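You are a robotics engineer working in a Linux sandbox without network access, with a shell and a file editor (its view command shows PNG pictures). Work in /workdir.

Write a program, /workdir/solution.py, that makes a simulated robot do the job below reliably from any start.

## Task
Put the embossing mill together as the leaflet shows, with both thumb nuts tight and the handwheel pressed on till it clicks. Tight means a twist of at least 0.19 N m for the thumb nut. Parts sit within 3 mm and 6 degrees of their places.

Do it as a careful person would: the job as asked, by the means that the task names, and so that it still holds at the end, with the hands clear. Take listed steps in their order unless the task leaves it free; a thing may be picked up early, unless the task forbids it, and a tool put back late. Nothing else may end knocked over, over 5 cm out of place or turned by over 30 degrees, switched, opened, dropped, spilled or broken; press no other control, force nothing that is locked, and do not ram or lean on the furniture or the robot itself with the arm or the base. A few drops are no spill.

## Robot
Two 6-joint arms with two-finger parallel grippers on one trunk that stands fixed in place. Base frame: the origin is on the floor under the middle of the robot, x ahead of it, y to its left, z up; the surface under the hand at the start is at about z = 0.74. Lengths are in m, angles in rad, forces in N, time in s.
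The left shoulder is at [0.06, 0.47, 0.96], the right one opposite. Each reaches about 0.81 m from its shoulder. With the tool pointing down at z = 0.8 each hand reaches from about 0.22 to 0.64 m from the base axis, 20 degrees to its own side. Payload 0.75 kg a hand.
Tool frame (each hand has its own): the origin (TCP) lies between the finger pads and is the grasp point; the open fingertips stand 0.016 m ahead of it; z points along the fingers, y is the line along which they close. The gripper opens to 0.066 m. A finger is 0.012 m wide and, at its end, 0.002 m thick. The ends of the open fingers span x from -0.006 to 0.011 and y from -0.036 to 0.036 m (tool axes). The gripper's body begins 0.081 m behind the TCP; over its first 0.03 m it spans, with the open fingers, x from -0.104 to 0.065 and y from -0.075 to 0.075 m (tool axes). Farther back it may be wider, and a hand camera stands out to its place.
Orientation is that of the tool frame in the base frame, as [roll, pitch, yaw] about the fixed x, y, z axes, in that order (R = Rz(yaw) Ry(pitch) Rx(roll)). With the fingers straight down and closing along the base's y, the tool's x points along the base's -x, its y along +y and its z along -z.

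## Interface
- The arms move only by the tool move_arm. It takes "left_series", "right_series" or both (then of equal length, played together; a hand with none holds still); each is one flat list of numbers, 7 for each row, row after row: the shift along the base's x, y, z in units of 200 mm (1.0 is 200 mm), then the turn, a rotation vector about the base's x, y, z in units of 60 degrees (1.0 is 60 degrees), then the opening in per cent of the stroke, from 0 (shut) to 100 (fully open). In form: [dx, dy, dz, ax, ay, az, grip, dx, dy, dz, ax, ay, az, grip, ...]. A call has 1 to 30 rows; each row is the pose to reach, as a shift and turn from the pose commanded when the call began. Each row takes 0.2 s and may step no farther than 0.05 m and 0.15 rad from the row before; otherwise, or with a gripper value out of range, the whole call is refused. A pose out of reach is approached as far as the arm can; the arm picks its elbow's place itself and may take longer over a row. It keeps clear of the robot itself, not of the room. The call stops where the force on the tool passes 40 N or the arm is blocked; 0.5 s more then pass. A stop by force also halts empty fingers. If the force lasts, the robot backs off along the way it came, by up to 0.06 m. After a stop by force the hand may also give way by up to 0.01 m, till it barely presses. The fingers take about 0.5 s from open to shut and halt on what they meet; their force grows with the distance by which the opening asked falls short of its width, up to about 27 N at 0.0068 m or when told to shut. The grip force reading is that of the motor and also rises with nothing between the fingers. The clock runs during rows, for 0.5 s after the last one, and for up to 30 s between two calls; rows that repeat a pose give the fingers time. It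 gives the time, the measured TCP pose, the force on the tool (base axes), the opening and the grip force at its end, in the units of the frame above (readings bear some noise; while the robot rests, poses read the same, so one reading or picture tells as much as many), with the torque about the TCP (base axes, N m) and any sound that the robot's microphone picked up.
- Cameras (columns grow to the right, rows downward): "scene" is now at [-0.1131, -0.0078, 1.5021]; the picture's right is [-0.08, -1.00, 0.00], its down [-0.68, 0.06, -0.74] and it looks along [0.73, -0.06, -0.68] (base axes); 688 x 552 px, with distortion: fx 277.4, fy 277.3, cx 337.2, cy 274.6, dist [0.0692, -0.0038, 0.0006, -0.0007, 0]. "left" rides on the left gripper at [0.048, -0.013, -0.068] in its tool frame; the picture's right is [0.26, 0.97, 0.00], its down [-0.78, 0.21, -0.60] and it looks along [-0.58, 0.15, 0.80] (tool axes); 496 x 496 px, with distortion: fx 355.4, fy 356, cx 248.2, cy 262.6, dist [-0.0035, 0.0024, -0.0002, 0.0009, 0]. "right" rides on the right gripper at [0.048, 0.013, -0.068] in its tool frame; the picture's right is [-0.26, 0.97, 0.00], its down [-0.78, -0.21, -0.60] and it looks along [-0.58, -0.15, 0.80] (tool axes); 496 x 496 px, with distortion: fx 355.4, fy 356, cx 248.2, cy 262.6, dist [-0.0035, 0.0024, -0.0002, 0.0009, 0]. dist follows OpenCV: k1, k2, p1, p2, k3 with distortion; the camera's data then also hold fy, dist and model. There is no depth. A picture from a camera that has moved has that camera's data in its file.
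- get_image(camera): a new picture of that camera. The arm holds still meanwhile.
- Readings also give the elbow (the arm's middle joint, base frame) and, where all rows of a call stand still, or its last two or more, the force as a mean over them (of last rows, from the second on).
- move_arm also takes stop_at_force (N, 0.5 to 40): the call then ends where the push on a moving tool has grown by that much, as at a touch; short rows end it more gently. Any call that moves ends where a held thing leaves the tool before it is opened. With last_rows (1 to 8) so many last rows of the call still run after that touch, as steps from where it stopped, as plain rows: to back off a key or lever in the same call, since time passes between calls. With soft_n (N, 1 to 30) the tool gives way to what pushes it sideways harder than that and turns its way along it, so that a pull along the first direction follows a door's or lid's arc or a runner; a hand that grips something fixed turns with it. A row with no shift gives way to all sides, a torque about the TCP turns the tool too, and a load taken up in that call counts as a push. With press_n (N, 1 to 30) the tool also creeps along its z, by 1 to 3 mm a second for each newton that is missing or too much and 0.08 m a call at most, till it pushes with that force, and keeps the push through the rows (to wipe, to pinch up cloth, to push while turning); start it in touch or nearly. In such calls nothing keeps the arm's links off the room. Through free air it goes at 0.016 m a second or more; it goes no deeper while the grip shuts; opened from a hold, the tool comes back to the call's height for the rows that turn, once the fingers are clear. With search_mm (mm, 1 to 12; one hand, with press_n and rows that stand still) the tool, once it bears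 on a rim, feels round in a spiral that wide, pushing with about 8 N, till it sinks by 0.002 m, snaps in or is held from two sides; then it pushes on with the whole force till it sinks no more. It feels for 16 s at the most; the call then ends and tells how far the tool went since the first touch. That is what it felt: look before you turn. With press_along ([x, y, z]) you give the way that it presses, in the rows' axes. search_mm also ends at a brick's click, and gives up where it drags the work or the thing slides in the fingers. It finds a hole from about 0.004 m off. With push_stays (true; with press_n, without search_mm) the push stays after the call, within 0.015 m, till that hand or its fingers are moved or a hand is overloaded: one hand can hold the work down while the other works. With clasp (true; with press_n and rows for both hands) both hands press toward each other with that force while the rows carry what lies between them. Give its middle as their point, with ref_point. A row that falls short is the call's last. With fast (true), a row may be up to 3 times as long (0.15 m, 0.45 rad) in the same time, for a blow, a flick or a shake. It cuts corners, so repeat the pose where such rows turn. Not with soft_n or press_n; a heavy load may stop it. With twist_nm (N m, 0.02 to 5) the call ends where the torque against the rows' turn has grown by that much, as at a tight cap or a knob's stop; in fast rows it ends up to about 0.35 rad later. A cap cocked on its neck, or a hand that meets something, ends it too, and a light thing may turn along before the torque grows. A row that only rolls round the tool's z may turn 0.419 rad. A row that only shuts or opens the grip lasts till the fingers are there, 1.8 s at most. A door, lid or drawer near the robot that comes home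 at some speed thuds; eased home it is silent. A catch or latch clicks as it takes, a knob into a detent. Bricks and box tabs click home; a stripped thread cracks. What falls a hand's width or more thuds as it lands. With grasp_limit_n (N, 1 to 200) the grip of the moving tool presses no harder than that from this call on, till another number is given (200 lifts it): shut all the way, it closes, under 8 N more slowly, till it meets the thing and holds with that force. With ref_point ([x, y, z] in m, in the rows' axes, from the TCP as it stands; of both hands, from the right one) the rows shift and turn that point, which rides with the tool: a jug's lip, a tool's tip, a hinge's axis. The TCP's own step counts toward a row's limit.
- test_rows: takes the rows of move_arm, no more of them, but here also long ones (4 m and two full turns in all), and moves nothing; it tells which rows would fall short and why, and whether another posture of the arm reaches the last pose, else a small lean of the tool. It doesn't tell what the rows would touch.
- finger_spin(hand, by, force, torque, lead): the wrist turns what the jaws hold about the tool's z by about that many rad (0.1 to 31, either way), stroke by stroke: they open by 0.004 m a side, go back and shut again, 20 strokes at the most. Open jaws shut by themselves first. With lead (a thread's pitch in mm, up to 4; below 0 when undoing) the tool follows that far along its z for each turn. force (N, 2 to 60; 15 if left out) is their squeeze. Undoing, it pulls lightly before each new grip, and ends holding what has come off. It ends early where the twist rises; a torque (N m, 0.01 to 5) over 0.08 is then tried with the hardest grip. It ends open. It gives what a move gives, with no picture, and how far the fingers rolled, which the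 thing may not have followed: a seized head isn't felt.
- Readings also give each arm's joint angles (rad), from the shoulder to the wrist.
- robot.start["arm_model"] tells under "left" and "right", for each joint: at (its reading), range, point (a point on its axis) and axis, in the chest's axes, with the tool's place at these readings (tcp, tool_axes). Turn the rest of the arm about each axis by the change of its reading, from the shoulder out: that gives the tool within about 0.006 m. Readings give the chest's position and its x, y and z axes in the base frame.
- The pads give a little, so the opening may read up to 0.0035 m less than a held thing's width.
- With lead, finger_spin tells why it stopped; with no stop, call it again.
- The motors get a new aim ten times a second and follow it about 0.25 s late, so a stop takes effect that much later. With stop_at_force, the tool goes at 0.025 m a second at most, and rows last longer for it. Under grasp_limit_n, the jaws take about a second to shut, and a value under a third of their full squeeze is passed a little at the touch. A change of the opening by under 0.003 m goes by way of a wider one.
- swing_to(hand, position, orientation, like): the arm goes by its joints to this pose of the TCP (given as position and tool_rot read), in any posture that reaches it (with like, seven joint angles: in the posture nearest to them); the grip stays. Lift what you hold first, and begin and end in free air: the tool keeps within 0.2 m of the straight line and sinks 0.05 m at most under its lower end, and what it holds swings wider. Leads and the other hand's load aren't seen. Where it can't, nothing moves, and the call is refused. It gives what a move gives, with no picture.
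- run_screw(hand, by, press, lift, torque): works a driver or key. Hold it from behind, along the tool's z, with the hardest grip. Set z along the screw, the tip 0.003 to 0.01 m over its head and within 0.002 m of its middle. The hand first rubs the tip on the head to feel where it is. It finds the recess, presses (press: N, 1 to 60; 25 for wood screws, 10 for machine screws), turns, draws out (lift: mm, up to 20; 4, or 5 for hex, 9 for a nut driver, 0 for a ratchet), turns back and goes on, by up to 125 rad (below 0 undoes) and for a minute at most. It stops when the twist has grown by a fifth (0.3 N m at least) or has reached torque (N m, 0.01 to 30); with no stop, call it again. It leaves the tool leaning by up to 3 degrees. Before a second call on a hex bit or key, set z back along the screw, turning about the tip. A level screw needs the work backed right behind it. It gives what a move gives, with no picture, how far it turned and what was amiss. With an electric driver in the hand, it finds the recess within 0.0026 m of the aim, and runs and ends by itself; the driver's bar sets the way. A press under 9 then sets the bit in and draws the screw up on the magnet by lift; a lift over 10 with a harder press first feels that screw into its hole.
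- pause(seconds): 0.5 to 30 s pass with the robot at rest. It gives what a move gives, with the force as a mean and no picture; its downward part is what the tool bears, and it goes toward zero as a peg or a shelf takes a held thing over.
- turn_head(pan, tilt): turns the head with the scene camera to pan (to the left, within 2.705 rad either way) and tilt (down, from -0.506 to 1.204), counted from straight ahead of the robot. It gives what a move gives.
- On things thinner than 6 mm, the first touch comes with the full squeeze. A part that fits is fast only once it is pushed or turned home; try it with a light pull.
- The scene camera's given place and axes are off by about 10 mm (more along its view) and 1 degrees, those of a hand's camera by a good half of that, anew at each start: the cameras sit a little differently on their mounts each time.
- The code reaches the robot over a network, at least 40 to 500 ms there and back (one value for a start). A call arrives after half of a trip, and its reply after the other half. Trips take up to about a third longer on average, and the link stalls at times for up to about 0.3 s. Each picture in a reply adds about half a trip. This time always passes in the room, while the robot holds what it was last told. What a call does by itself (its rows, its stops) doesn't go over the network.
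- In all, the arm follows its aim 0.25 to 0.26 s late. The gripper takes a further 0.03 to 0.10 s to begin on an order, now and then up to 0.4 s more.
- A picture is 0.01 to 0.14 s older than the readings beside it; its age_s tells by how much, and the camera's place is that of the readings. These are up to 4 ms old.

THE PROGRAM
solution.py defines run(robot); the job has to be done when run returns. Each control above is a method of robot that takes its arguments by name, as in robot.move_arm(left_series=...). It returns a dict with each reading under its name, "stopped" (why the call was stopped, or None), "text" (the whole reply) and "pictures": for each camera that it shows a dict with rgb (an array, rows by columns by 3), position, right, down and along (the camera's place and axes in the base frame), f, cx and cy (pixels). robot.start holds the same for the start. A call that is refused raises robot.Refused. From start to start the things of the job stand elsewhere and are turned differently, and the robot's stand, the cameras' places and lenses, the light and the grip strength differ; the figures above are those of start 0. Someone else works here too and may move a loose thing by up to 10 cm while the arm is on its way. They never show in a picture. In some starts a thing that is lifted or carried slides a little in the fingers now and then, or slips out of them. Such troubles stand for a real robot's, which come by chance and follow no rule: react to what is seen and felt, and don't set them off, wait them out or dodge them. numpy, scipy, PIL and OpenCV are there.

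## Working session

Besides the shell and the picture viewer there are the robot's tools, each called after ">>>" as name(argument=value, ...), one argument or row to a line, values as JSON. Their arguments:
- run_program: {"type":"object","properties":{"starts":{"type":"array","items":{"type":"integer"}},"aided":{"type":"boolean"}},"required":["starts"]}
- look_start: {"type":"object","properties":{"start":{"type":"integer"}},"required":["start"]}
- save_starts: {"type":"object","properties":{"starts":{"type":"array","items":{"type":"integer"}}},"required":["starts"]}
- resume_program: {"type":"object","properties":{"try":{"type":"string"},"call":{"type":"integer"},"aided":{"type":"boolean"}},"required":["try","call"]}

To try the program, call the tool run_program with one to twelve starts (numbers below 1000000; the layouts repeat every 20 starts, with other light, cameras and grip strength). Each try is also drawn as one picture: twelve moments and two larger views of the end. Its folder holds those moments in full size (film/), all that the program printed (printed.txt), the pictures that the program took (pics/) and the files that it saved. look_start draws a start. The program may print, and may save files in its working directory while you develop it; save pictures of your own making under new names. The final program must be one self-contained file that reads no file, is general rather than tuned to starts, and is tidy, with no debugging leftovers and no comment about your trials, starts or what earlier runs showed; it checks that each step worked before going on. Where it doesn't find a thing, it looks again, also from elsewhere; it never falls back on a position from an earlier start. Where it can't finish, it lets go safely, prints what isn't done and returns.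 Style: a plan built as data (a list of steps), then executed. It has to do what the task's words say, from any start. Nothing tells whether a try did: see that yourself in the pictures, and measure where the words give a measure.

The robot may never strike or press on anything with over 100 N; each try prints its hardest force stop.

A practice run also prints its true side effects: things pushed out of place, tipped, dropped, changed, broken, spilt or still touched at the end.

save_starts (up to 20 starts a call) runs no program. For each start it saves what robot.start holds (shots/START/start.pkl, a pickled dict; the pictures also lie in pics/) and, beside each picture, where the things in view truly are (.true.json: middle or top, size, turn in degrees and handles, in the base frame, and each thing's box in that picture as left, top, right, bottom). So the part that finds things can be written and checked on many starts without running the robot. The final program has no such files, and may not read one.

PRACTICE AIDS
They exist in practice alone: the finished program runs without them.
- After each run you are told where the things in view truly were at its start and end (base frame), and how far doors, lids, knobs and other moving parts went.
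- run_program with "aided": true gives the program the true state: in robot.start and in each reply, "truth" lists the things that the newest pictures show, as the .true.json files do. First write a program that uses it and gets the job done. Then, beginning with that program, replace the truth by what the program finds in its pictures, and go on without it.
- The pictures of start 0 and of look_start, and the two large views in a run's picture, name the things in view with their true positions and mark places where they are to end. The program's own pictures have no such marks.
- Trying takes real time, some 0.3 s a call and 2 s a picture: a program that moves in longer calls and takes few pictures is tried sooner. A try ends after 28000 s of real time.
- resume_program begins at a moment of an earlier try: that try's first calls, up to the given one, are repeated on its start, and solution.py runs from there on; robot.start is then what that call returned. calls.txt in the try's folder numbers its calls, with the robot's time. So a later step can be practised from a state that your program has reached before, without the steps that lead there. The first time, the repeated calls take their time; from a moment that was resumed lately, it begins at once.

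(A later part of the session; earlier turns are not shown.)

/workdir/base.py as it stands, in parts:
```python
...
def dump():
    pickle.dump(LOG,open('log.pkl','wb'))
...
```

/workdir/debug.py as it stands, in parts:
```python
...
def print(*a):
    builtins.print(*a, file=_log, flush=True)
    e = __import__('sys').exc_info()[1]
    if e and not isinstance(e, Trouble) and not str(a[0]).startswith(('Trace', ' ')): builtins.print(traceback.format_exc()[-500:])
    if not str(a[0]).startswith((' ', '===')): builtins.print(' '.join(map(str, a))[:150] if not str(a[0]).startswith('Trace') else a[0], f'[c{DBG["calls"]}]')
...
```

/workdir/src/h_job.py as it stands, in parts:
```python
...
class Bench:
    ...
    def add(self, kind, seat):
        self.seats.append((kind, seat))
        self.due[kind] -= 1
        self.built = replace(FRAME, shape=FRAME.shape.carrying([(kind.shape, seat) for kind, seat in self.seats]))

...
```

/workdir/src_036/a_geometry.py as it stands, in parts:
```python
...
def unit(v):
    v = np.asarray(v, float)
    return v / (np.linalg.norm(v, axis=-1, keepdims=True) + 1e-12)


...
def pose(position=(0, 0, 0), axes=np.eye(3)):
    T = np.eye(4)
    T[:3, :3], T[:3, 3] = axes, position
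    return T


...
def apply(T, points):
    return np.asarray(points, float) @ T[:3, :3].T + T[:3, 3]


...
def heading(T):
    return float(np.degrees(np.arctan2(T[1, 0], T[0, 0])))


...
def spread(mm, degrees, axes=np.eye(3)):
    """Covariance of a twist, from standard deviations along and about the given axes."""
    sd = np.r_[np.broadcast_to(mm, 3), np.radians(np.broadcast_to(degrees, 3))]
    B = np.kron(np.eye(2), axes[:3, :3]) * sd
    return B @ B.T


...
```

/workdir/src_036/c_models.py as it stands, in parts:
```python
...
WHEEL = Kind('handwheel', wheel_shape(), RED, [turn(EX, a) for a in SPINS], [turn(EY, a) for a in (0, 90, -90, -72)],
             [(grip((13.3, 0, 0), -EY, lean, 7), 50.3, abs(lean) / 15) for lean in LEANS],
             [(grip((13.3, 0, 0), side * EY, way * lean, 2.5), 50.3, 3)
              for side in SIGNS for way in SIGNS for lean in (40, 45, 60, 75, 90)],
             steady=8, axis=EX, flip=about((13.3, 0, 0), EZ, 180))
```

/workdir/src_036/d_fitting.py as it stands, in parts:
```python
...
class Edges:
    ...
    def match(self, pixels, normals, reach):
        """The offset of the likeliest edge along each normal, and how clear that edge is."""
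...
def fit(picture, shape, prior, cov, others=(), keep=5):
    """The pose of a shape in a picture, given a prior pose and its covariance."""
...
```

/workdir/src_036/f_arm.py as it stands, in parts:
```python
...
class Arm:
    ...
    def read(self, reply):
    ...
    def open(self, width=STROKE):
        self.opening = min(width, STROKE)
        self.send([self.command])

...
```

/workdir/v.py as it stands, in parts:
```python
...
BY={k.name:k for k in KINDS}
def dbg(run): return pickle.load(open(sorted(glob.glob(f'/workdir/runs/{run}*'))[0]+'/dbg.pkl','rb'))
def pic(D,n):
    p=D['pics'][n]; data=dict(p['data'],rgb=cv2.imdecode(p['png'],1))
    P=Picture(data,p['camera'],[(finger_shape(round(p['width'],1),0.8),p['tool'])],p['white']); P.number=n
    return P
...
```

```bash
cd /workdir; cat > t24.py <<'E'
import sys,glob,re
import numpy as np
for run in sys.argv[1:]:
  for d in sorted(glob.glob(f'runs/{run}*')):
    try: L=open(d+'/log.txt').read().split('=== step 14')[1].split('\n')
    except Exception: continue
    yaw=[l for l in open(d+'/log.txt') if 'inspect' in l][-1].split()[-1]
    y=np.radians(float(yaw)); way=np.array([np.cos(y),np.sin(y),0])
    print(d,'yaw',yaw)
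    s=''
    for i,l in enumerate(L):
        if l.startswith(' pick'): print('  ',l[:130])
        if 'push    at' in l:
            at=np.array(l.split('[')[1].split(']')[0].split(),float)
            F=np.array(eval(L[i-1].split('F ')[1]))
            s+=f' {at[0]:.1f}({at[1]:.1f},{at[2]:.1f}|{F@way:.0f})'
        elif 'heard' in l: s+=' CLICK'
        elif '=> along' in l and s: print('    ',s); s=''
    print('    ',s)
E
python3 t24.py 036 037 | cut -c1-520
```

```text
runs/036_start15 yaw -64.6
    pick handwheel at [ 614.61 -383.96  775.32] by right cost 1.2 grip [11.51  0.    9.45] leans [10, 14]
      16.6(-0.2,0.0|1) 15.6(-0.9,-1.1|2) 13.8(-1.1,-0.9|3) 12.9(-0.2,-0.6|3) 12.9(0.9,-0.4|3) 12.8(1.0,-0.4|4) 8.6(-0.5,0.1|3) 5.3(-1.3,0.2|2) 0.7(-0.8,0.1|2) 0.5(-0.1,-0.2|5) CLICK -0.4(0.6,-0.1|5)
runs/036_start16 yaw -69.9
    pick handwheel at [ 626.61 -377.23  775.36] by right cost 1.3 grip [11.51  0.    9.45] leans [14, 14]
      15.9(-1.4,0.1|1) 15.9(-1.6,0.1|3) 14.6(-0.5,-0.0|2) 13.4(0.2,0.2|4) 12.7(0.5,0.3|5) 12.5(0.6,0.4|7) 7.4(0.0,0.6|3) 3.6(0.1,0.5|4) 0.8(0.6,0.3|4) CLICK 0.5(0.8,0.4|7)
runs/036_start17 yaw -63.3
    pick handwheel at [ 619.63 -383.66  773.07] by right cost 1.2 grip [11.51  0.    9.45] leans [10, 14]
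      16.7(0.2,0.6|-0) 15.2(-0.1,0.3|0) 14.1(-0.9,0.4|2) 12.9(0.3,0.7|4) 10.9(0.3,0.5|3) 9.8(-0.0,0.4|3) 6.8(-0.3,0.4|2) 4.1(-0.3,0.1|2) 0.3(0.2,0.5|4) 0.1(1.2,0.1|6) CLICK -0.6(1.0,0.1|7)
runs/036_start18 yaw -65.5
    pick handwheel at [ 630.85 -380.1   774.44] by right cost 1.3 grip [11.51  0.    9.45] leans [14, 14]
      16.0(0.9,1.1|2) 15.9(1.5,1.6|2) 15.7(1.9,1.5|2) 15.3(2.2,1.5|2) 15.3(2.6,1.8|5) 15.3(3.1,1.9|5) 15.2(3.3,1.9|5) 15.3(3.8,1.9|5) 15.3(3.9,1.8|6)
      16.1(0.0,0.1|1) 15.7(1.3,0.8|1) 13.6(0.9,1.3|1) 13.6(1.0,1.4|2) 13.4(1.1,1.5|4) 12.9(1.4,1.8|4) 6.1(0.4,1.7|3) 3.6(0.5,1.8|2) 0.6(1.3,1.3|3) CLICK -0.5(0.9,0.6|5)
runs/036_start19 yaw -65.5
    pick handwheel at [ 618.52 -385.36  774.23] by right cost 1.2 grip [11.51  0.    9.45] leans [10, 14]
      15.9(0.8,0.9|-2) 15.7(1.3,1.1|1) 15.3(1.6,1.5|1) 15.0(1.8,1.9|2) 15.0(2.2,2.0|3) 15.1(2.7,1.9|3) 15.1(3.2,2.0|3) 14.8(3.3,2.0|3) 14.8(3.6,2.0|5)
      16.5(-1.1,-0.7|1) 15.7(-2.7,-1.8|1) 15.3(-1.4,-2.2|5) 15.3(-0.3,-2.2|5) 15.3(-0.0,-2.0|6) 15.3(0.4,-1.6|5) 15.1(1.0,-1.1|7) 4.2(-2.3,1.1|2) 2.0(-2.1,1.2|2) CLICK -0.6(-0.7,0.9|3)
runs/036_start20 yaw -61.3
    pick handwheel at [ 615.69 -386.8   773.45] by right cost 1.2 grip [11.51  0.    9.45] leans [10, 14]
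      15.4(0.6,0.6|-0) 13.8(0.1,0.4|1) 12.4(-0.3,0.3|0) 12.0(-0.4,0.3|1) 10.7(-0.2,0.3|2) 8.4(-0.3,0.1|2) 7.8(0.2,0.2|3) 6.9(0.5,0.3|4) 0.5(-0.3,0.2|4) 0.5(-0.1,0.1|5) 0.3(1.7,0.2|7) CLICK -0.8(1.7,0.5|8)
runs/036_start21 yaw -77.3
    pick handwheel at [ 630.34 -375.2   773.63] by right cost 1.3 grip [11.51  0.    9.45] leans [14, 14]
      16.9(-0.6,-0.1|2) 15.5(-0.7,-0.1|3) 13.8(0.1,0.1|4) 12.8(1.1,-0.1|5) 12.4(0.9,-0.1|6) 12.3(0.9,-0.1|8) 5.1(-1.4,0.3|2) 0.3(-0.6,0.5|3) CLICK -0.6(-0.2,0.4|5)
runs/037_start22 yaw -63.0
    pick handwheel at [ 617.53 -387.6   773.83] by right cost 1.2 grip [11.51  0.    9.45] leans [10, 14]
      15.9(-0.3,0.0|1) 13.9(-1.6,0.1|1) 13.4(-1.2,0.5|3) 11.3(0.2,0.5|2) 10.3(0.4,0.4|3) 9.1(-0.1,0.2|2) 6.4(-0.3,0.4|2) 1.8(-0.3,0.5|2) 0.6(0.5,0.3|4) 0.2(1.1,0.3|5) CLICK -1.0(0.7,-0.0|6)
runs/037_start24 yaw -65.5
    pick handwheel at [ 624.52 -387.38  773.55] by right cost 1.3 grip [11.51  0.    9.45] leans [10, 14]
      17.0(1.1,0.8|0) 16.3(0.9,1.1|1) 16.1(1.4,1.3|2) 15.4(1.6,1.4|3) 15.4(2.0,1.5|3) 15.6(2.2,1.3|3) 15.5(2.7,1.4|5) 15.6(2.8,1.4|6) 15.5(3.3,1.2|5)
      16.7(0.7,0.3|1) 15.1(0.1,0.4|1) 14.4(0.6,-0.9|3) 14.2(1.6,-0.4|4) 13.9(1.6,-0.4|3) 13.7(1.7,-0.3|3) 13.2(1.5,-0.2|5) 13.1(1.6,-0.2|5) 12.9(1.4,-0.1|5)
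      14.7(-0.9,0.6|1) 14.4(-0.8,0.7|2) 13.3(-0.2,1.4|2) 12.6(1.1,1.1|3) 8.9(-0.7,0.8|3) 5.1(-0.2,0.7|3) 1.2(0.9,0.8|2) 0.5(0.9,0.5|5) 0.1(1.4,0.5|7) CLICK -0.9(1.1,0.7|7)
runs/037_start25 yaw -58.9
    pick handwheel at [ 615.64 -383.91  774.56] by right cost 1.2 grip [11.51  0.    9.45] leans [10, 14]
      15.0(-1.1,1.6|1) 14.8(-0.7,1.7|0) 14.4(-0.4,1.8|3) 14.4(1.0,2.4|3) 13.9(1.1,2.1|4) 6.5(-0.5,1.1|2) 4.4(0.3,0.9|2) 0.6(0.6,0.7|3) 0.3(1.1,0.3|4) CLICK -0.6(0.8,0.1|6)
runs/037_start26 yaw -52.1
    pick handwheel at [ 625.97 -382.09  773.92] by right cost 1.3 grip [11.51  0.    9.45] leans [14, 14]
      15.3(-0.2,-0.2|1) 13.7(-0.4,-0.7|1) 12.5(1.0,-0.2|2) 12.5(1.3,-0.5|2) 12.3(1.5,-0.5|2) 12.1(1.5,-0.6|2) 12.1(1.6,-0.8|3) 12.0(1.6,-1.0|2) 12.1(1.4,-1.4|3)
      17.0(-0.2,-1.2|-1) 15.8(-0.6,-1.1|-0) 13.6(-1.2,-1.5|0) 12.4(-1.8,-0.7|1) 11.8(-0.1,1.2|2) 11.8(0.4,1.6|2) 11.9(1.1,1.6|3) 11.9(1.3,1.6|4) 12.0(1.4,1.6|5)
      14.8(-0.6,0.6|-0) 13.3(-0.6,1.0|1) 11.9(-0.6,1.4|1) 11.9(-0.3,1.8|3) 11.9(0.8,2.6|2) 12.1(2.9,4.0|4) 12.1(3.4,4.4|4) 12.1(3.6,4.5|4) 12.0(3.8,4.4|4)
      15.2(0.0,0.5|1) 12.9(-0.1,0.4|0) 11.7(-0.3,-0.2|1) 11.7(0.2,-0.2|3) 11.7(0.4,-0.2|3) 11.7(0.5,-0.2|3) 11.7(0.8,-0.3|3) 11.7(1.0,-0.3|4) 11.8(1.2,-0.4|4)
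      16.6(0.5,1.0|-0) 16.6(0.6,1.1|0) 14.2(0.3,0.9|0) 12.8(0.0,1.1|1) 12.1(0.1,1.1|1) 12.1(0.6,1.2|3) 12.2(1.5,0.9|3) 12.2(1.8,0.8|3) 12.2(2.0,0.6|3)
      15.4(0.5,1.4|1) 14.9(0.4,1.5|1) 12.9(0.9,1.4|-0) 11.9(0.7,1.4|1) 12.0(1.0,1.4|1) 11.9(1.5,1.2|2) 11.9(2.1,0.9|3) 12.0(2.4,0.3|3) 11.8(2.2,-1.0|2)
      16.6(-1.3,-1.0|0) 15.9(-1.6,-0.7|0) 13.9(-1.5,-0.5|2) 12.2(0.7,0.1|2) 11.8(0.7,0.2|1) 11.9(0.8,0.1|2) 11.8(0.9,0.1|3) 11.9(1.1,0.1|4) 11.9(1.2,0.0|4)
      16.9(0.1,0.6|0) 16.1(0.6,1.3|1) 14.2(0.6,1.4|1) 12.4(1.0,1.6|-0) 11.9(1.4,1.5|1) 12.2(2.3,1.1|1) 12.2(2.3,0.9|2) 12.1(2.2,0.2|3) 12.1(1.9,-0.3|3)
      16.9(-0.9,-0.7|1) 16.4(1.4,1.4|1) 13.9(0.7,1.7|-0) 12.1(0.4,1.4|0) 11.7(0.7,1.5|1) 11.7(1.0,1.8|3) 11.7(2.2,1.6|2) 11.7(2.2,1.5|3) 11.8(2.9,1.1|4)
      16.6(0.4,-0.3|1) 14.9(0.2,-0.1|1) 12.3(0.3,0.1|-1) 11.8(0.5,0.1|2) 11.9(0.7,0.1|1) 11.7(0.5,-0.1|3) 11.8(0.6,-0.1|3) 11.7(0.7,-0.2|4) 11.8(0.8,-0.2|4)
    pick handwheel at [ 408.48 -167.37  765.76] by right cost 1.3 grip [11.51  0.    9.45] leans [10, 14]
      16.2(0.4,0.8|0) 14.1(0.6,1.1|2) 12.7(0.8,1.3|1) 9.8(0.7,1.1|1) 8.6(1.0,1.2|-0) 5.3(0.5,0.8|1) 3.9(0.8,0.9|1) 1.8(0.5,0.8|0) 0.8(0.7,0.9|3) CLICK 0.1(0.6,1.0|5)
runs/037_start27 yaw -68.3
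    pick handwheel at [ 611.64 -381.52  774.5 ] by right cost 1.2 grip [11.51  0.    9.45] leans [10, 14]
      15.8(-0.0,0.2|1) 14.0(-0.7,0.3|1) 13.2(-0.3,0.8|3) 12.8(1.1,1.8|4) 9.8(0.9,1.4|2) 7.7(-0.1,1.0|4) 3.4(0.4,0.7|3) 0.5(0.7,0.4|4) CLICK -0.1(1.5,0.5|4)
runs/037_start28 yaw -67.0
    pick handwheel at [ 610.72 -393.45  773.53] by right cost 1.2 grip [11.51  0.    9.45] leans [10, 14]
      17.2(-0.7,0.1|1) 16.7(0.2,1.1|3) 14.9(0.1,1.4|4) 14.9(0.6,1.1|4) 12.3(1.4,0.0|2) 9.7(-0.1,-0.3|2) 7.6(-0.2,-0.2|3) 5.3(-0.7,-0.2|3) 0.9(-0.1,-0.2|3) 0.2(0.9,-0.2|4) CLICK -0.9(1.1,-0.6|4)
runs/037_start34 yaw -57.7
    pick handwheel at [ 617.39 -383.42  772.79] by right cost 1.2 grip [11.51  0.    9.45] leans [10, 14]
      16.2(0.1,1.0|-0) 15.8(0.2,1.3|0) 14.8(0.3,1.6|1) 14.2(0.3,1.8|1) 14.2(1.2,2.2|3) 14.0(1.5,2.2|1) 13.4(1.6,2.1|3) 12.7(2.0,1.7|4) 12.5(2.0,1.5|4)
      15.7(-0.3,-0.5|0) 15.1(-0.6,-0.8|1) 15.1(-0.6,-0.9|2) 15.0(-0.4,-0.9|3) 15.0(-0.2,-1.1|4) 15.1(0.4,-0.7|4) 4.6(-1.1,0.8|1) 0.8(-0.6,0.9|1) 0.2(0.3,0.5|3) CLICK -0.4(1.1,0.4|4)
```

```bash
cd /workdir; cat v.py; awk '/=== step 14/{f=1} f' runs/037_start26/log.txt | grep -vE '^      mv|^      push' | cut -c1-170 | tail -75
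```

```text
# viewer: python3 v.py RUN pic[:half] ...   (draws last fits of each kind)
from dev import *
KINDS=[FRAME, RUBBER_ROLLER, BRASS_ROLLER, BEARING, BLOCK, BAR, NUT, FEED_TABLE, WHEEL]
BY={k.name:k for k in KINDS}
def dbg(run): return pickle.load(open(sorted(glob.glob(f'/workdir/runs/{run}*'))[0]+'/dbg.pkl','rb'))
def pic(D,n):
    p=D['pics'][n]; data=dict(p['data'],rgb=cv2.imdecode(p['png'],1))
    P=Picture(data,p['camera'],[(finger_shape(round(p['width'],1),0.8),p['tool'])],p['white']); P.number=n
    return P
def draw(D,n,half=248,size=496,c=None,dots=True):
    P=pic(D,n); pts=[]; txt=f'P{n}'
    best={}
    for f in D['fits']:
        if f['pic']==n and f['name'] in BY and f['score']>best.get(f['name'],dict(score=-1))['score']: best[f['name']]=f
    for name,f in best.items():
        e=Edges(P,BY[name].shape,f['pose'],[(BY[k].shape,T) for k,T in f['others'] if k in BY])
        if len(e.points) and dots: pts.append((P.project(apply(f['pose'],e.points)),(0,255,255) if name==FRAME.name else (255,0,255)))
        txt+=f' {name.split()[-1]} {f["score"]:.2f}'
    if c is None and half<248: c=P.project(apply(D['pics'][n]['tool'],(3,0,20)))
    return zoom(P.rgb,c,half,size,0.7,pts,txt)
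if __name__=='__main__':
    D=dbg(sys.argv[1]); ims=[]
    for a in sys.argv[2:]:
        dots=not a.endswith('n'); a=a.rstrip('n').split(':')
        ims.append(draw(D,int(a[0]),int(a[1]) if len(a)>1 else 248,496 if len(sys.argv)>4 else 700,dots=dots))
    mont(ims,min(3,len(ims)) if len(ims)!=4 else 2)
def restore(s):
    class R: start=pickle.load(open('/workdir/shots/0/start.pkl','rb'))
    b=Bench(R,[s.kind for s in PLAN if s.kind])
    for a, d in zip(b.arms, s['arms']): a.__dict__.update(d)
    b.busy = [b.arms[i] for i in s['busy']]; b.frame = Thing(FRAME, s['frame']); b.loose = [Thing(KINDS[k], T) for k, T in s['loose']]
    [b.add(KINDS[k], T) for k, T in s['seats']]; b.sightings = [(b.arms[x[0]],) + x[1:] for x in s['sightings']]; b.__dict__.update(s['rest'])
    return b
    fit handwheel 0.69 e40 d[ 0.03 -0.03  0.02 -0.   -0.   -0.02] sd[0.17 0.16 0.28 0.77 0.96 0.37]
    fit handwheel 0.70 e40 d[ 0.07 -0.06  0.09  0.04  0.03 -0.01] sd[0.19 0.19 0.33 0.79 0.96 0.37]
   => along 18.93 (19.0) aside 0.31 off [18.93  0.27 -0.09  0.07  0.13 -0.04]
  P164 right call 1188 tool [381.54 -91.86 817.28] w 50.6
    fit mill frame 0.59 e34 d[-0.22  0.04 -0.57  0.15 -0.01  0.1 ] sd[0.29 0.22 0.25 0.18 0.19 0.17]
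    fit handwheel 0.69 e39 d[-0.04  0.03 -0.06 -0.01 -0.01  0.01] sd[0.17 0.17 0.28 0.78 0.95 0.37]
    fit handwheel 0.69 e39 d[-0.06  0.06 -0.11 -0.05 -0.04  0.01] sd[0.19 0.19 0.32 0.79 0.96 0.37]
   => along 25.20 (25.3) aside 3.40 off [25.2  -1.33 -2.95 -0.41  0.16  0.04]
  P165 right call 1195 tool [380.16 -87.11 820.46] w 50.5
    fit mill frame 0.64 e41 d[ 0.58  0.2  -0.49  0.22  0.   -0.09] sd[0.26 0.2  0.25 0.25 0.24 0.22]
    fit handwheel 0.68 e39 d[ 0.06 -0.02  0.06  0.01  0.02 -0.02] sd[0.17 0.17 0.28 0.77 0.96 0.37]
    fit handwheel 0.69 e39 d[ 0.1  -0.07  0.16  0.08  0.07 -0.01] sd[0.19 0.19 0.33 0.79 0.96 0.37]
   => along 20.32 (20.4) aside 0.46 off [20.32  0.34  0.22  0.14 -0.13 -0.03]
  P166 right call 1211 tool [382.92 -91.16 818.62] w 50.5
    fit mill frame 0.58 e32 d[-0.42  0.23 -0.53  0.19 -0.02  0.01] sd[0.3  0.22 0.27 0.21 0.23 0.2 ]
    fit handwheel 0.69 e39 d[-0.01  0.02  0.    0.02  0.02  0.02] sd[0.17 0.17 0.28 0.78 0.96 0.37]
    fit handwheel 0.69 e39 d[-0.01  0.02 -0.    0.01  0.02  0.02] sd[0.19 0.19 0.33 0.79 0.96 0.37]
   => along 25.53 (25.5) aside 1.67 off [25.53  0.28 -1.6  -0.13 -0.01 -0.  ]
  P167 right call 1213 tool [379.88 -87.52 820.33] w 50.5
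    fit mill frame 0.64 e43 d[ 0.04  0.14 -0.4   0.25  0.09 -0.04] sd[0.27 0.2  0.26 0.23 0.22 0.19]
    fit handwheel 0.69 e39 d[ 0.04 -0.04  0.04  0.02  0.02  0.  ] sd[0.17 0.16 0.28 0.77 0.95 0.37]
    fit handwheel 0.69 e40 d[ 0.07 -0.07  0.11  0.06  0.05  0.01] sd[0.19 0.18 0.32 0.79 0.96 0.37]
   => along 20.61 (20.7) aside 0.27 off [20.61  0.11  0.25 -0.06  0.18  0.08]
  P168 right call 1228 tool [383.21 -92.64 817.69] w 50.5
    fit mill frame 0.55 e28 d[-0.31  0.19 -0.7   0.21 -0.03  0.01] sd[0.35 0.24 0.3  0.21 0.24 0.19]
    fit handwheel 0.69 e40 d[-0.02  0.04 -0.04 -0.01  0.   -0.01] sd[0.17 0.17 0.28 0.77 0.96 0.37]
    fit handwheel 0.69 e40 d[-0.04  0.06 -0.07 -0.03 -0.02 -0.01] sd[0.19 0.19 0.33 0.79 0.96 0.37]
   => along 27.02 (27.1) aside 2.53 off [27.02 -0.16 -2.4  -0.5  -0.34 -0.12]
handwheel: the handwheel does not go onto its shaft
  P169 right call 1240 tool [ 255.53  -98.83 1032.8 ] w 63.6
    fit mill frame 0.64 e97 d[ 0.92  1.28 -0.04 -0.21  0.28 -0.13] sd[0.25 0.29 0.81 0.35 0.29 0.19]
   offsets [ 10.08  -2.57   9.32  -0.58 -48.19 -34.78] [ 31.24 -10.55  19.68 -51.9    8.37 -44.66] [318.79  -6.89 -52.29]
  P170 right call 1242 tool [ 319.64 -198.71  979.24] w 63.6
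  P171 right call 1244 tool [ 353.82 -186.06  906.32] w 63.6
  P172 right call 1246 tool [ 424.66 -218.77  907.76] w 63.6
  P173 right call 1249 tool [ 393.   -117.92  906.72] w 63.6
   fit_all 0.75
   examine handwheel True at [ 408.48 -167.37  765.76] up [-0.    0.01  1.  ]
   loose 9 calls [('handwheel', 408, -167, 766, -180)]
 pick handwheel at [ 408.48 -167.37  765.76] by right cost 1.3 grip [11.51  0.    9.45] leans [10, 14]
  P174 right call 1252 tool [ 398.77 -163.1   834.47] w 63.6
    fit handwheel 0.63 e49 d[-0.92 -1.06 -0.78 -0.    0.19 -0.02] sd[0.34 0.21 0.66 0.7  0.37 0.5 ]
  P175 right call 1254 tool [ 401.85 -166.09  800.02] w 63.6
    fit handwheel 0.62 e47 d[-0.04 -0.09  0.79  0.   -0.03  0.48] sd[0.25 0.15 0.37 0.7  0.37 0.49]
   shut 50.3 32.9
  P176 right call 1265 tool [ 407.1  -169.97  913.85] w 50.3
    fit handwheel 0.62 e33 d[-0.3  -0.15 -0.11  0.02  0.19 -0.47] sd[0.22 0.15 0.27 1.18 0.47 0.56]
    fit handwheel 0.63 e35 d[-0.72 -0.    0.32 -0.03 -0.67 -0.38] sd[0.25 0.15 0.31 1.19 0.46 0.5 ]
  P177 right call 1268 tool [391.43 -94.63 823.25] w 50.3
    fit mill frame 0.59 e27 d[-1.73 -2.04 -0.33  0.12 -0.02  0.26] sd[0.36 0.26 0.26 0.25 0.24 0.24]
    fit handwheel 0.70 e40 d[ 0.02 -0.05  0.1  -0.13 -0.13 -0.06] sd[0.16 0.17 0.27 0.78 0.96 0.42]
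    fit handwheel 0.72 e40 d[ 0.04 -0.08  0.15 -0.09 -0.11 -0.05] sd[0.18 0.19 0.3  0.79 0.96 0.42]
   => along 34.60 (34.8) aside 5.44 off [34.6   4.54  2.8   0.26 -0.58 -0.11]
  P178 right call 1272 tool [379.57 -86.56 820.64] w 50.3
    fit mill frame 0.66 e44 d[-0.39 -0.05 -0.81  0.17  0.11 -0.13] sd[0.24 0.2  0.24 0.23 0.21 0.2 ]
    fit handwheel 0.73 e41 d[ 0.06 -0.1   0.11  0.08  0.04 -0.02] sd[0.15 0.16 0.25 0.77 0.95 0.42]
    fit handwheel 0.73 e42 d[ 0.08 -0.13  0.17  0.13  0.08 -0.  ] sd[0.16 0.18 0.28 0.78 0.96 0.42]
   => along 20.94 (20.9) aside 1.24 off [20.94  0.61  1.08 -0.01  0.01  0.03]
  P179 right call 1279 tool [378.74 -86.71 818.91] w 50.3
    fit mill frame 0.66 e44 d[ 0.4   0.37 -0.34  0.26  0.02  0.02] sd[0.23 0.2  0.22 0.23 0.2  0.2 ]
    fit handwheel 0.73 e41 d[ 0.02 -0.03  0.05  0.06  0.04  0.  ] sd[0.15 0.16 0.25 0.77 0.96 0.41]
    fit handwheel 0.73 e41 d[ 0.03 -0.05  0.07  0.08  0.05  0.01] sd[0.16 0.18 0.28 0.78 0.96 0.41]
   => along 20.46 (20.6) aside 1.35 off [20.46 -0.56 -1.08 -0.37 -0.12 -0.26]
  P180 right call 1286 tool [378.55 -86.92 818.66] w 50.3
    fit mill frame 0.65 e41 d[-0.28  0.24 -0.81  0.22  0.03  0.01] sd[0.25 0.21 0.24 0.25 0.24 0.23]
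    fit handwheel 0.73 e41 d[ 0.01 -0.01  0.02  0.01  0.   -0.01] sd[0.15 0.16 0.25 0.78 0.95 0.41]
    fit handwheel 0.73 e41 d[ 0.01 -0.01  0.02  0.01  0.01 -0.01] sd[0.16 0.18 0.28 0.79 0.96 0.41]
   => along 20.74 (20.8) aside 1.17 off [20.74 -0.74 -0.89 -0.12 -0.11  0.13]
   reply move_arm ['heard: snap'] None
  P181 right call 1303 tool [386.2  -92.02 819.78] w 66.1
    fit mill frame 0.57 e55 d[-0.1  -0.07 -0.76  0.12  0.04  0.  ] sd[0.26 0.25 0.23 0.19 0.19 0.15]
    fit handwheel 0.67 e56 d[ 0.22  0.28  0.57 -0.54 -0.42  0.13] sd[0.18 0.2  0.23 1.02 1.23 0.53]
   inspect -0.1 (0.2) score 0.67 frame [316.82  -9.11] -52.1
The mill is put together.
END 1307 calls, 182 pictures, 2197 s real, 176 s cpu
```

```bash
cd /workdir; python3 v.py 037_start26 142n 146n 175n 174n 178n 146
```

```text
(no output)
```

View /workdir/pics/m.png

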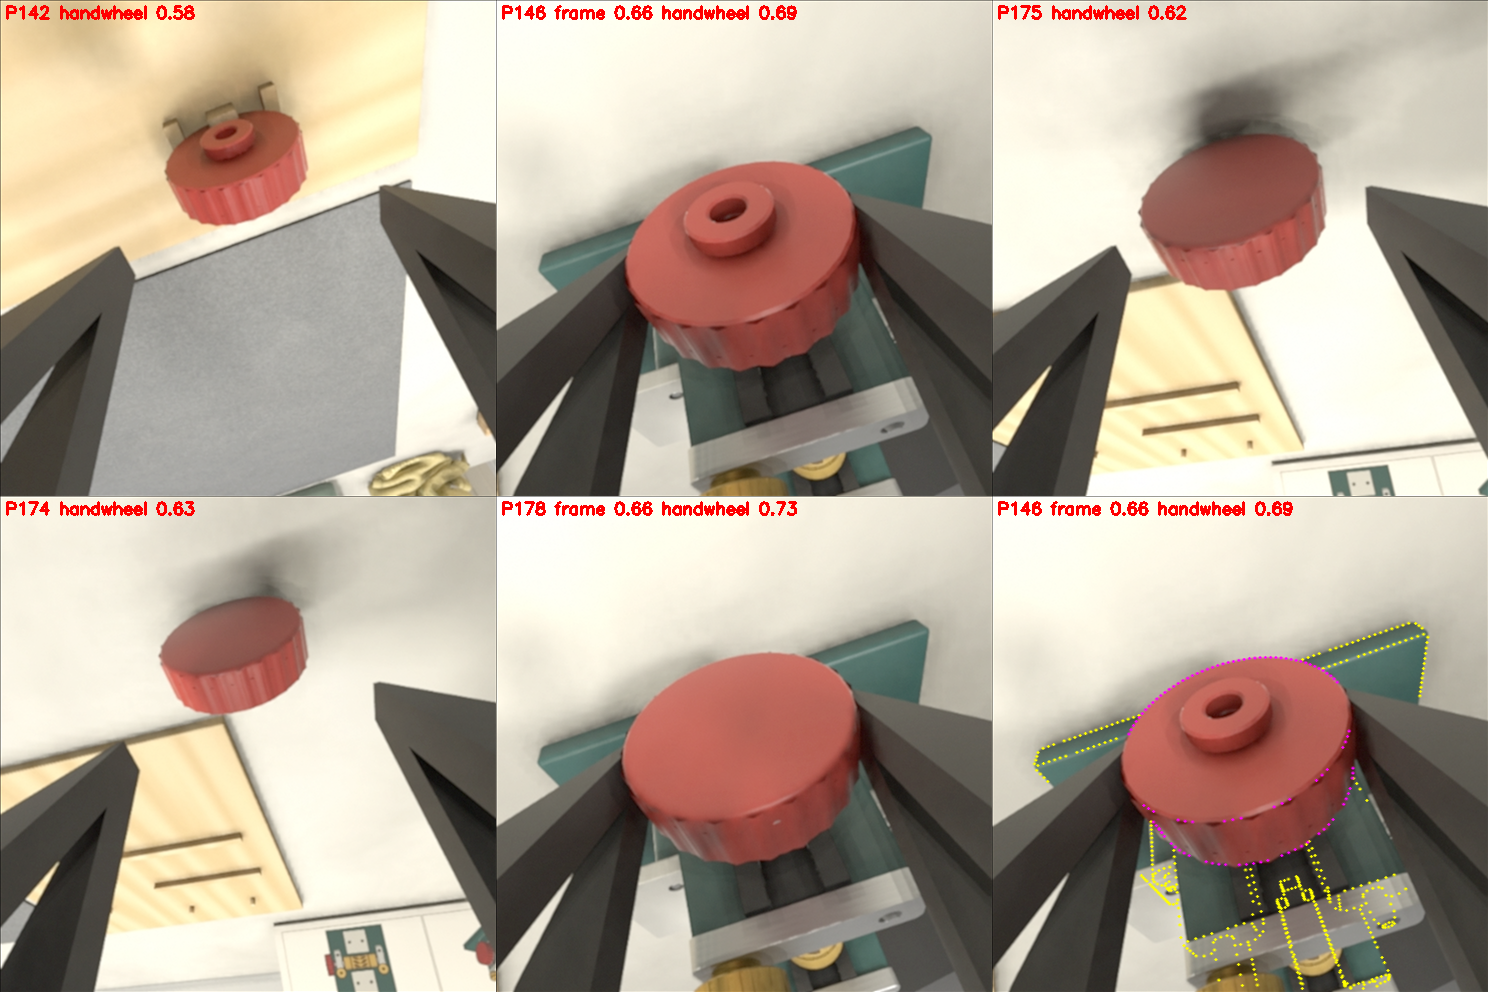

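```bash
cd /workdir; grep -n "loose\|examine" runs/037_start26/log.txt | cut -c1-600 | head; cat > t25.py <<'E'
from v import *
for run in sys.argv[1:]:
  for d in sorted(glob.glob(f'/workdir/runs/{run}*')):
    name=d.split('/')[-1]
    D=pickle.load(open(d+'/dbg.pkl','rb'))
    print(name)
    seen=set()
    for f in D['fits']:
        if f['name']=='handwheel' and f['score']>0.4:
            if f['pic'] in seen: continue
            fs=[g for g in D['fits'] if g['name']=='handwheel' and g['pic']==f['pic']]
            f=max(fs,key=lambda g:g['score'])
            seen.add(f['pic'])
            if len(seen)>5: break
            P=pic(D,f['pic']); others=[(BY[k].shape,T) for k,T in f['others'] if k in BY]
            a=fit(P,WHEEL.shape,f['pose'],spread(1,1),others,keep=2); b=fit(P,WHEEL.shape,f['pose']@WHEEL.flip,spread(1,1),others,keep=2)
            view=unit(P.eye-apply(a.pose,WHEEL.middle))@a.pose[:3,0]
            print(f'  P{f["pic"]} heading {heading(a.pose):.0f} dist {np.linalg.norm(P.eye-a.pose[:3,3]):.0f} view.x {view:.2f}  a {a.score:.2f} e{a.evidence:.0f}  flipped {b.score:.2f} e{b.evidence:.0f}')
E
python3 t25.py 037 036_start16
```

```text
57:   loose 12 calls [('bronze bearing', 502, -222, 758, 90), ('bronze bearing', 502, -280, 759, 91), ('pressure block', 504, -395, 756, 90), ('pressure block', 502, -338, 758, 91), ('clamp bar', 586, -282, 757, -89), ('clamp bar', 585, -227, 758, -89), ('thumb nut', 674, -290, 753, 0), ('thumb nut', 674, -228, 752, 0), ('handwheel', 626, -382, 774, 90), ('rubber roller', 674, 205, 764, 91), ('brass roller', 605, 204, 762, -89), ('feed table', 508, 147, 758, -89), ('feed table', 506, 256, 758, 91)]
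1921:   examine handwheel True at [ 408.48 -167.37  765.76] up [-0.    0.01  1.  ]
1922:   loose 9 calls [('handwheel', 408, -167, 766, -180)]
037_start22
  P11 heading 89 dist 327 view.x 0.22  a 0.69 e41  flipped 0.63 e45
  P156 heading -90 dist 158 view.x 0.49  a 0.54 e37  flipped 0.46 e32
  P157 heading -90 dist 123 view.x 0.58  a 0.61 e46  flipped 0.48 e35
  P158 heading -91 dist 101 view.x 0.66  a 0.65 e42  flipped 0.48 e30
  P159 heading -63 dist 101 view.x 0.66  a 0.70 e47  flipped 0.52 e35
037_start23
  P11 heading 88 dist 340 view.x 0.31  a 0.67 e39  flipped 0.63 e44
037_start24
  P11 heading 89 dist 335 view.x 0.25  a 0.63 e33  flipped 0.60 e39
  P162 heading -91 dist 163 view.x 0.50  a 0.69 e58  flipped 0.58 e53
  P163 heading -91 dist 128 view.x 0.57  a 0.62 e47  flipped 0.49 e37
  P164 heading -91 dist 107 view.x 0.67  a 0.67 e43  flipped 0.49 e31
  P165 heading -66 dist 107 view.x 0.67  a 0.74 e51  flipped 0.54 e39
037_start25
  P11 heading 90 dist 325 view.x 0.22  a 0.78 e60  flipped 0.74 e67
  P138 heading -89 dist 147 view.x 0.50  a 0.57 e41  flipped 0.48 e35
  P139 heading -89 dist 114 view.x 0.56  a 0.61 e46  flipped 0.49 e37
  P140 heading -89 dist 92 view.x 0.67  a 0.66 e38  flipped 0.47 e27
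  P141 heading -59 dist 92 view.x 0.67  a 0.70 e40  flipped 0.50 e29
037_start26
  P11 heading 90 dist 333 view.x 0.23  a 0.70 e52  flipped 0.62 e51
  P142 heading 91 dist 150 view.x 0.50  a 0.58 e42  flipped 0.58 e52
  P143 heading 91 dist 114 view.x 0.60  a 0.58 e41  flipped 0.54 e46
  P144 heading 91 dist 95 view.x 0.70  a 0.63 e36  flipped 0.59 e43
  P145 heading -52 dist 95 view.x 0.70  a 0.67 e38  flipped 0.60 e43
037_start27
  P11 heading 89 dist 325 view.x 0.26  a 0.71 e48  flipped 0.69 e57
  P173 heading -90 dist 152 view.x 0.48  a 0.65 e51  flipped 0.55 e46
  P174 heading -90 dist 118 view.x 0.57  a 0.59 e44  flipped 0.47 e33
  P175 heading -89 dist 99 view.x 0.64  a 0.67 e42  flipped 0.49 e30
  P176 heading -69 dist 99 view.x 0.64  a 0.72 e47  flipped 0.53 e35
037_start28
  P11 heading 88 dist 328 view.x 0.30  a 0.74 e51  flipped 0.70 e59
  P160 heading -91 dist 147 view.x 0.43  a 0.60 e44  flipped 0.50 e37
  P161 heading -92 dist 112 view.x 0.52  a 0.57 e40  flipped 0.47 e34
  P162 heading -91 dist 90 view.x 0.58  a 0.69 e43  flipped 0.51 e32
  P163 heading -67 dist 90 view.x 0.58  a 0.74 e46  flipped 0.53 e34
037_start34
  P11 heading 89 dist 331 view.x 0.25  a 0.63 e35  flipped 0.61 e43
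  P144 heading -90 dist 164 view.x 0.47  a 0.60 e45  flipped 0.51 e39
  P145 heading -90 dist 127 view.x 0.58  a 0.59 e43  flipped 0.47 e32
  P146 heading -90 dist 105 view.x 0.65  a 0.69 e46  flipped 0.51 e35
  P147 heading -58 dist 105 view.x 0.65  a 0.76 e54  flipped 0.56 e42
036_start16
  P11 heading -90 dist 323 view.x -0.14  a 0.66 e55  flipped 0.65 e45
  P149 heading -89 dist 156 view.x 0.50  a 0.60 e45  flipped 0.50 e38
  P150 heading -89 dist 121 view.x 0.60  a 0.58 e43  flipped 0.46 e32
  P151 heading -89 dist 102 view.x 0.69  a 0.64 e38  flipped 0.46 e26
  P152 heading -70 dist 103 view.x 0.71  a 0.73 e48  flipped 0.53 e36
```

```bash
cd /workdir; cat > t25.py <<'E'
from v import *
import re
out=[]
for run in sys.argv[1:]:
  for d in sorted(glob.glob(f'/workdir/runs/{run}*')):
    name=d.split('/')[-1]
    D=pickle.load(open(d+'/dbg.pkl','rb'))
    L=open(d+'/log.txt').read().split('\n')
    for i,l in enumerate(L):
        m=re.match(r' pick (.*) at',l)
        if not m or BY[m[1]].flip is None: continue
        kind=BY[m[1]]
        ns=[]
        for k in L[i+1:]:
            if k.startswith((' pick','===')) or len(ns)==3: break
            if k.startswith('  P'): ns.append(int(k.split()[0][1:]))
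        for j,n in enumerate(ns):
            fs=[g for g in D['fits'] if g['name']==kind.name and g['pic']==n]
            if not fs: continue
            f=fs[0] if j<2 else fs[-1]
            if f['score']<0.42: continue
            P=pic(D,n); others=[(BY[k].shape,T) for k,T in f['others'] if k in BY]
            a=fit(P,kind.shape,f['pose'],spread(1,1),others,keep=2); b=fit(P,kind.shape,f['pose']@kind.flip,spread(1,1),others,keep=2)
            out.append((kind.name,j,name,n,a.score,a.evidence,b.score,b.evidence,f['pose'][2,2]))
pickle.dump(out,open('flip.pkl','wb'))
for kn in sorted({o[0] for o in out}):
  for j in range(3):
    A=np.array([o[4:] for o in out if o[0]==kn and o[1]==j])
    print(kn,j,len(A),'score diff',np.percentile(A[:,0]-A[:,2],[0,5,25,50,100]).round(2),'evid ratio rival/true',np.percentile(A[:,3]/A[:,1],[0,50,75,95,100]).round(2))
for o in out:
    if o[7]>0.97*o[5]: print(o[:4],np.round(o[4:],2))
E
time python3 t25.py 036 037
```

```text
brass roller 0 17 score diff [0.04 0.04 0.05 0.06 0.09] evid ratio rival/true [0.74 0.79 0.81 0.84 0.89]
brass roller 1 17 score diff [0.04 0.04 0.04 0.05 0.09] evid ratio rival/true [0.75 0.81 0.82 0.88 0.89]
brass roller 2 17 score diff [0.01 0.01 0.03 0.04 0.15] evid ratio rival/true [0.77 0.83 0.85 0.88 0.88]
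bronze bearing 0 33 score diff [-0.08  0.    0.01  0.03  0.06] evid ratio rival/true [0.76 0.9  0.95 0.99 1.32]
bronze bearing 1 32 score diff [0.03 0.04 0.05 0.08 0.12] evid ratio rival/true [0.62 0.77 0.86 0.89 0.89]
bronze bearing 2 32 score diff [0.14 0.15 0.18 0.19 0.23] evid ratio rival/true [0.38 0.47 0.53 0.57 0.62]
handwheel 0 15 score diff [0.01 0.06 0.09 0.1  0.13] evid ratio rival/true [0.76 0.85 0.87 1.02 1.23]
handwheel 1 15 score diff [0.03 0.08 0.12 0.12 0.15] evid ratio rival/true [0.71 0.75 0.79 0.93 1.13]
handwheel 2 15 score diff [0.05 0.13 0.17 0.18 0.19] evid ratio rival/true [0.68 0.72 0.74 0.89 1.19]
pressure block 0 33 score diff [0.02 0.06 0.12 0.13 0.17] evid ratio rival/true [0.67 0.81 0.87 0.96 1.11]
pressure block 1 32 score diff [0.07 0.08 0.1  0.12 0.17] evid ratio rival/true [0.59 0.83 0.86 0.91 1.08]
pressure block 2 33 score diff [-0.15  0.16  0.2   0.23  0.29] evid ratio rival/true [0.39 0.57 0.69 0.85 1.79]
thumb nut 0 64 score diff [0.07 0.09 0.17 0.18 0.23] evid ratio rival/true [0.47 0.7  0.72 0.77 0.87]
thumb nut 1 63 score diff [-0.02  0.1   0.17  0.19  0.28] evid ratio rival/true [0.28 0.67 0.7  0.81 0.94]
thumb nut 2 61 score diff [-0.04  0.06  0.24  0.26  0.45] evid ratio rival/true [0.07 0.56 0.6  0.88 1.01]
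('bronze bearing', 0, '036_start17', 43) [ 0.6  60.76  0.68 80.13 -1.  ]
('thumb nut', 2, '036_start17', 142) [ 0.64 27.53  0.62 27.78  0.05]
('pressure block', 2, '036_start20', 67) [ 0.45 35.74  0.59 64.09 -1.  ]
('pressure block', 0, '037_start22', 62) [ 0.62 37.14  0.54 36.43  1.  ]
('pressure block', 1, '037_start25', 66) [ 0.67 42.99  0.58 46.63  1.  ]
('handwheel', 0, '037_start26', 142) [ 0.58 42.19  0.58 52.    1.  ]
('handwheel', 1, '037_start26', 143) [ 0.58 40.77  0.54 45.93  1.  ]
('handwheel', 2, '037_start26', 144) [ 0.63 35.96  0.59 42.71  1.  ]
('bronze bearing', 0, '037_start28', 38) [ 0.66 75.33  0.63 73.72  1.  ]
('bronze bearing', 0, '037_start28', 46) [ 0.62 67.91  0.61 67.09  1.  ]
('bronze bearing', 0, '037_start34', 40) [ 0.6  67.18  0.6  66.49  1.  ]
('pressure block', 0, '037_start34', 69) [ 0.6  38.21  0.54 42.36  1.  ]
real	3m28.789s
user	5m51.604s
sys	0m0.709s
```

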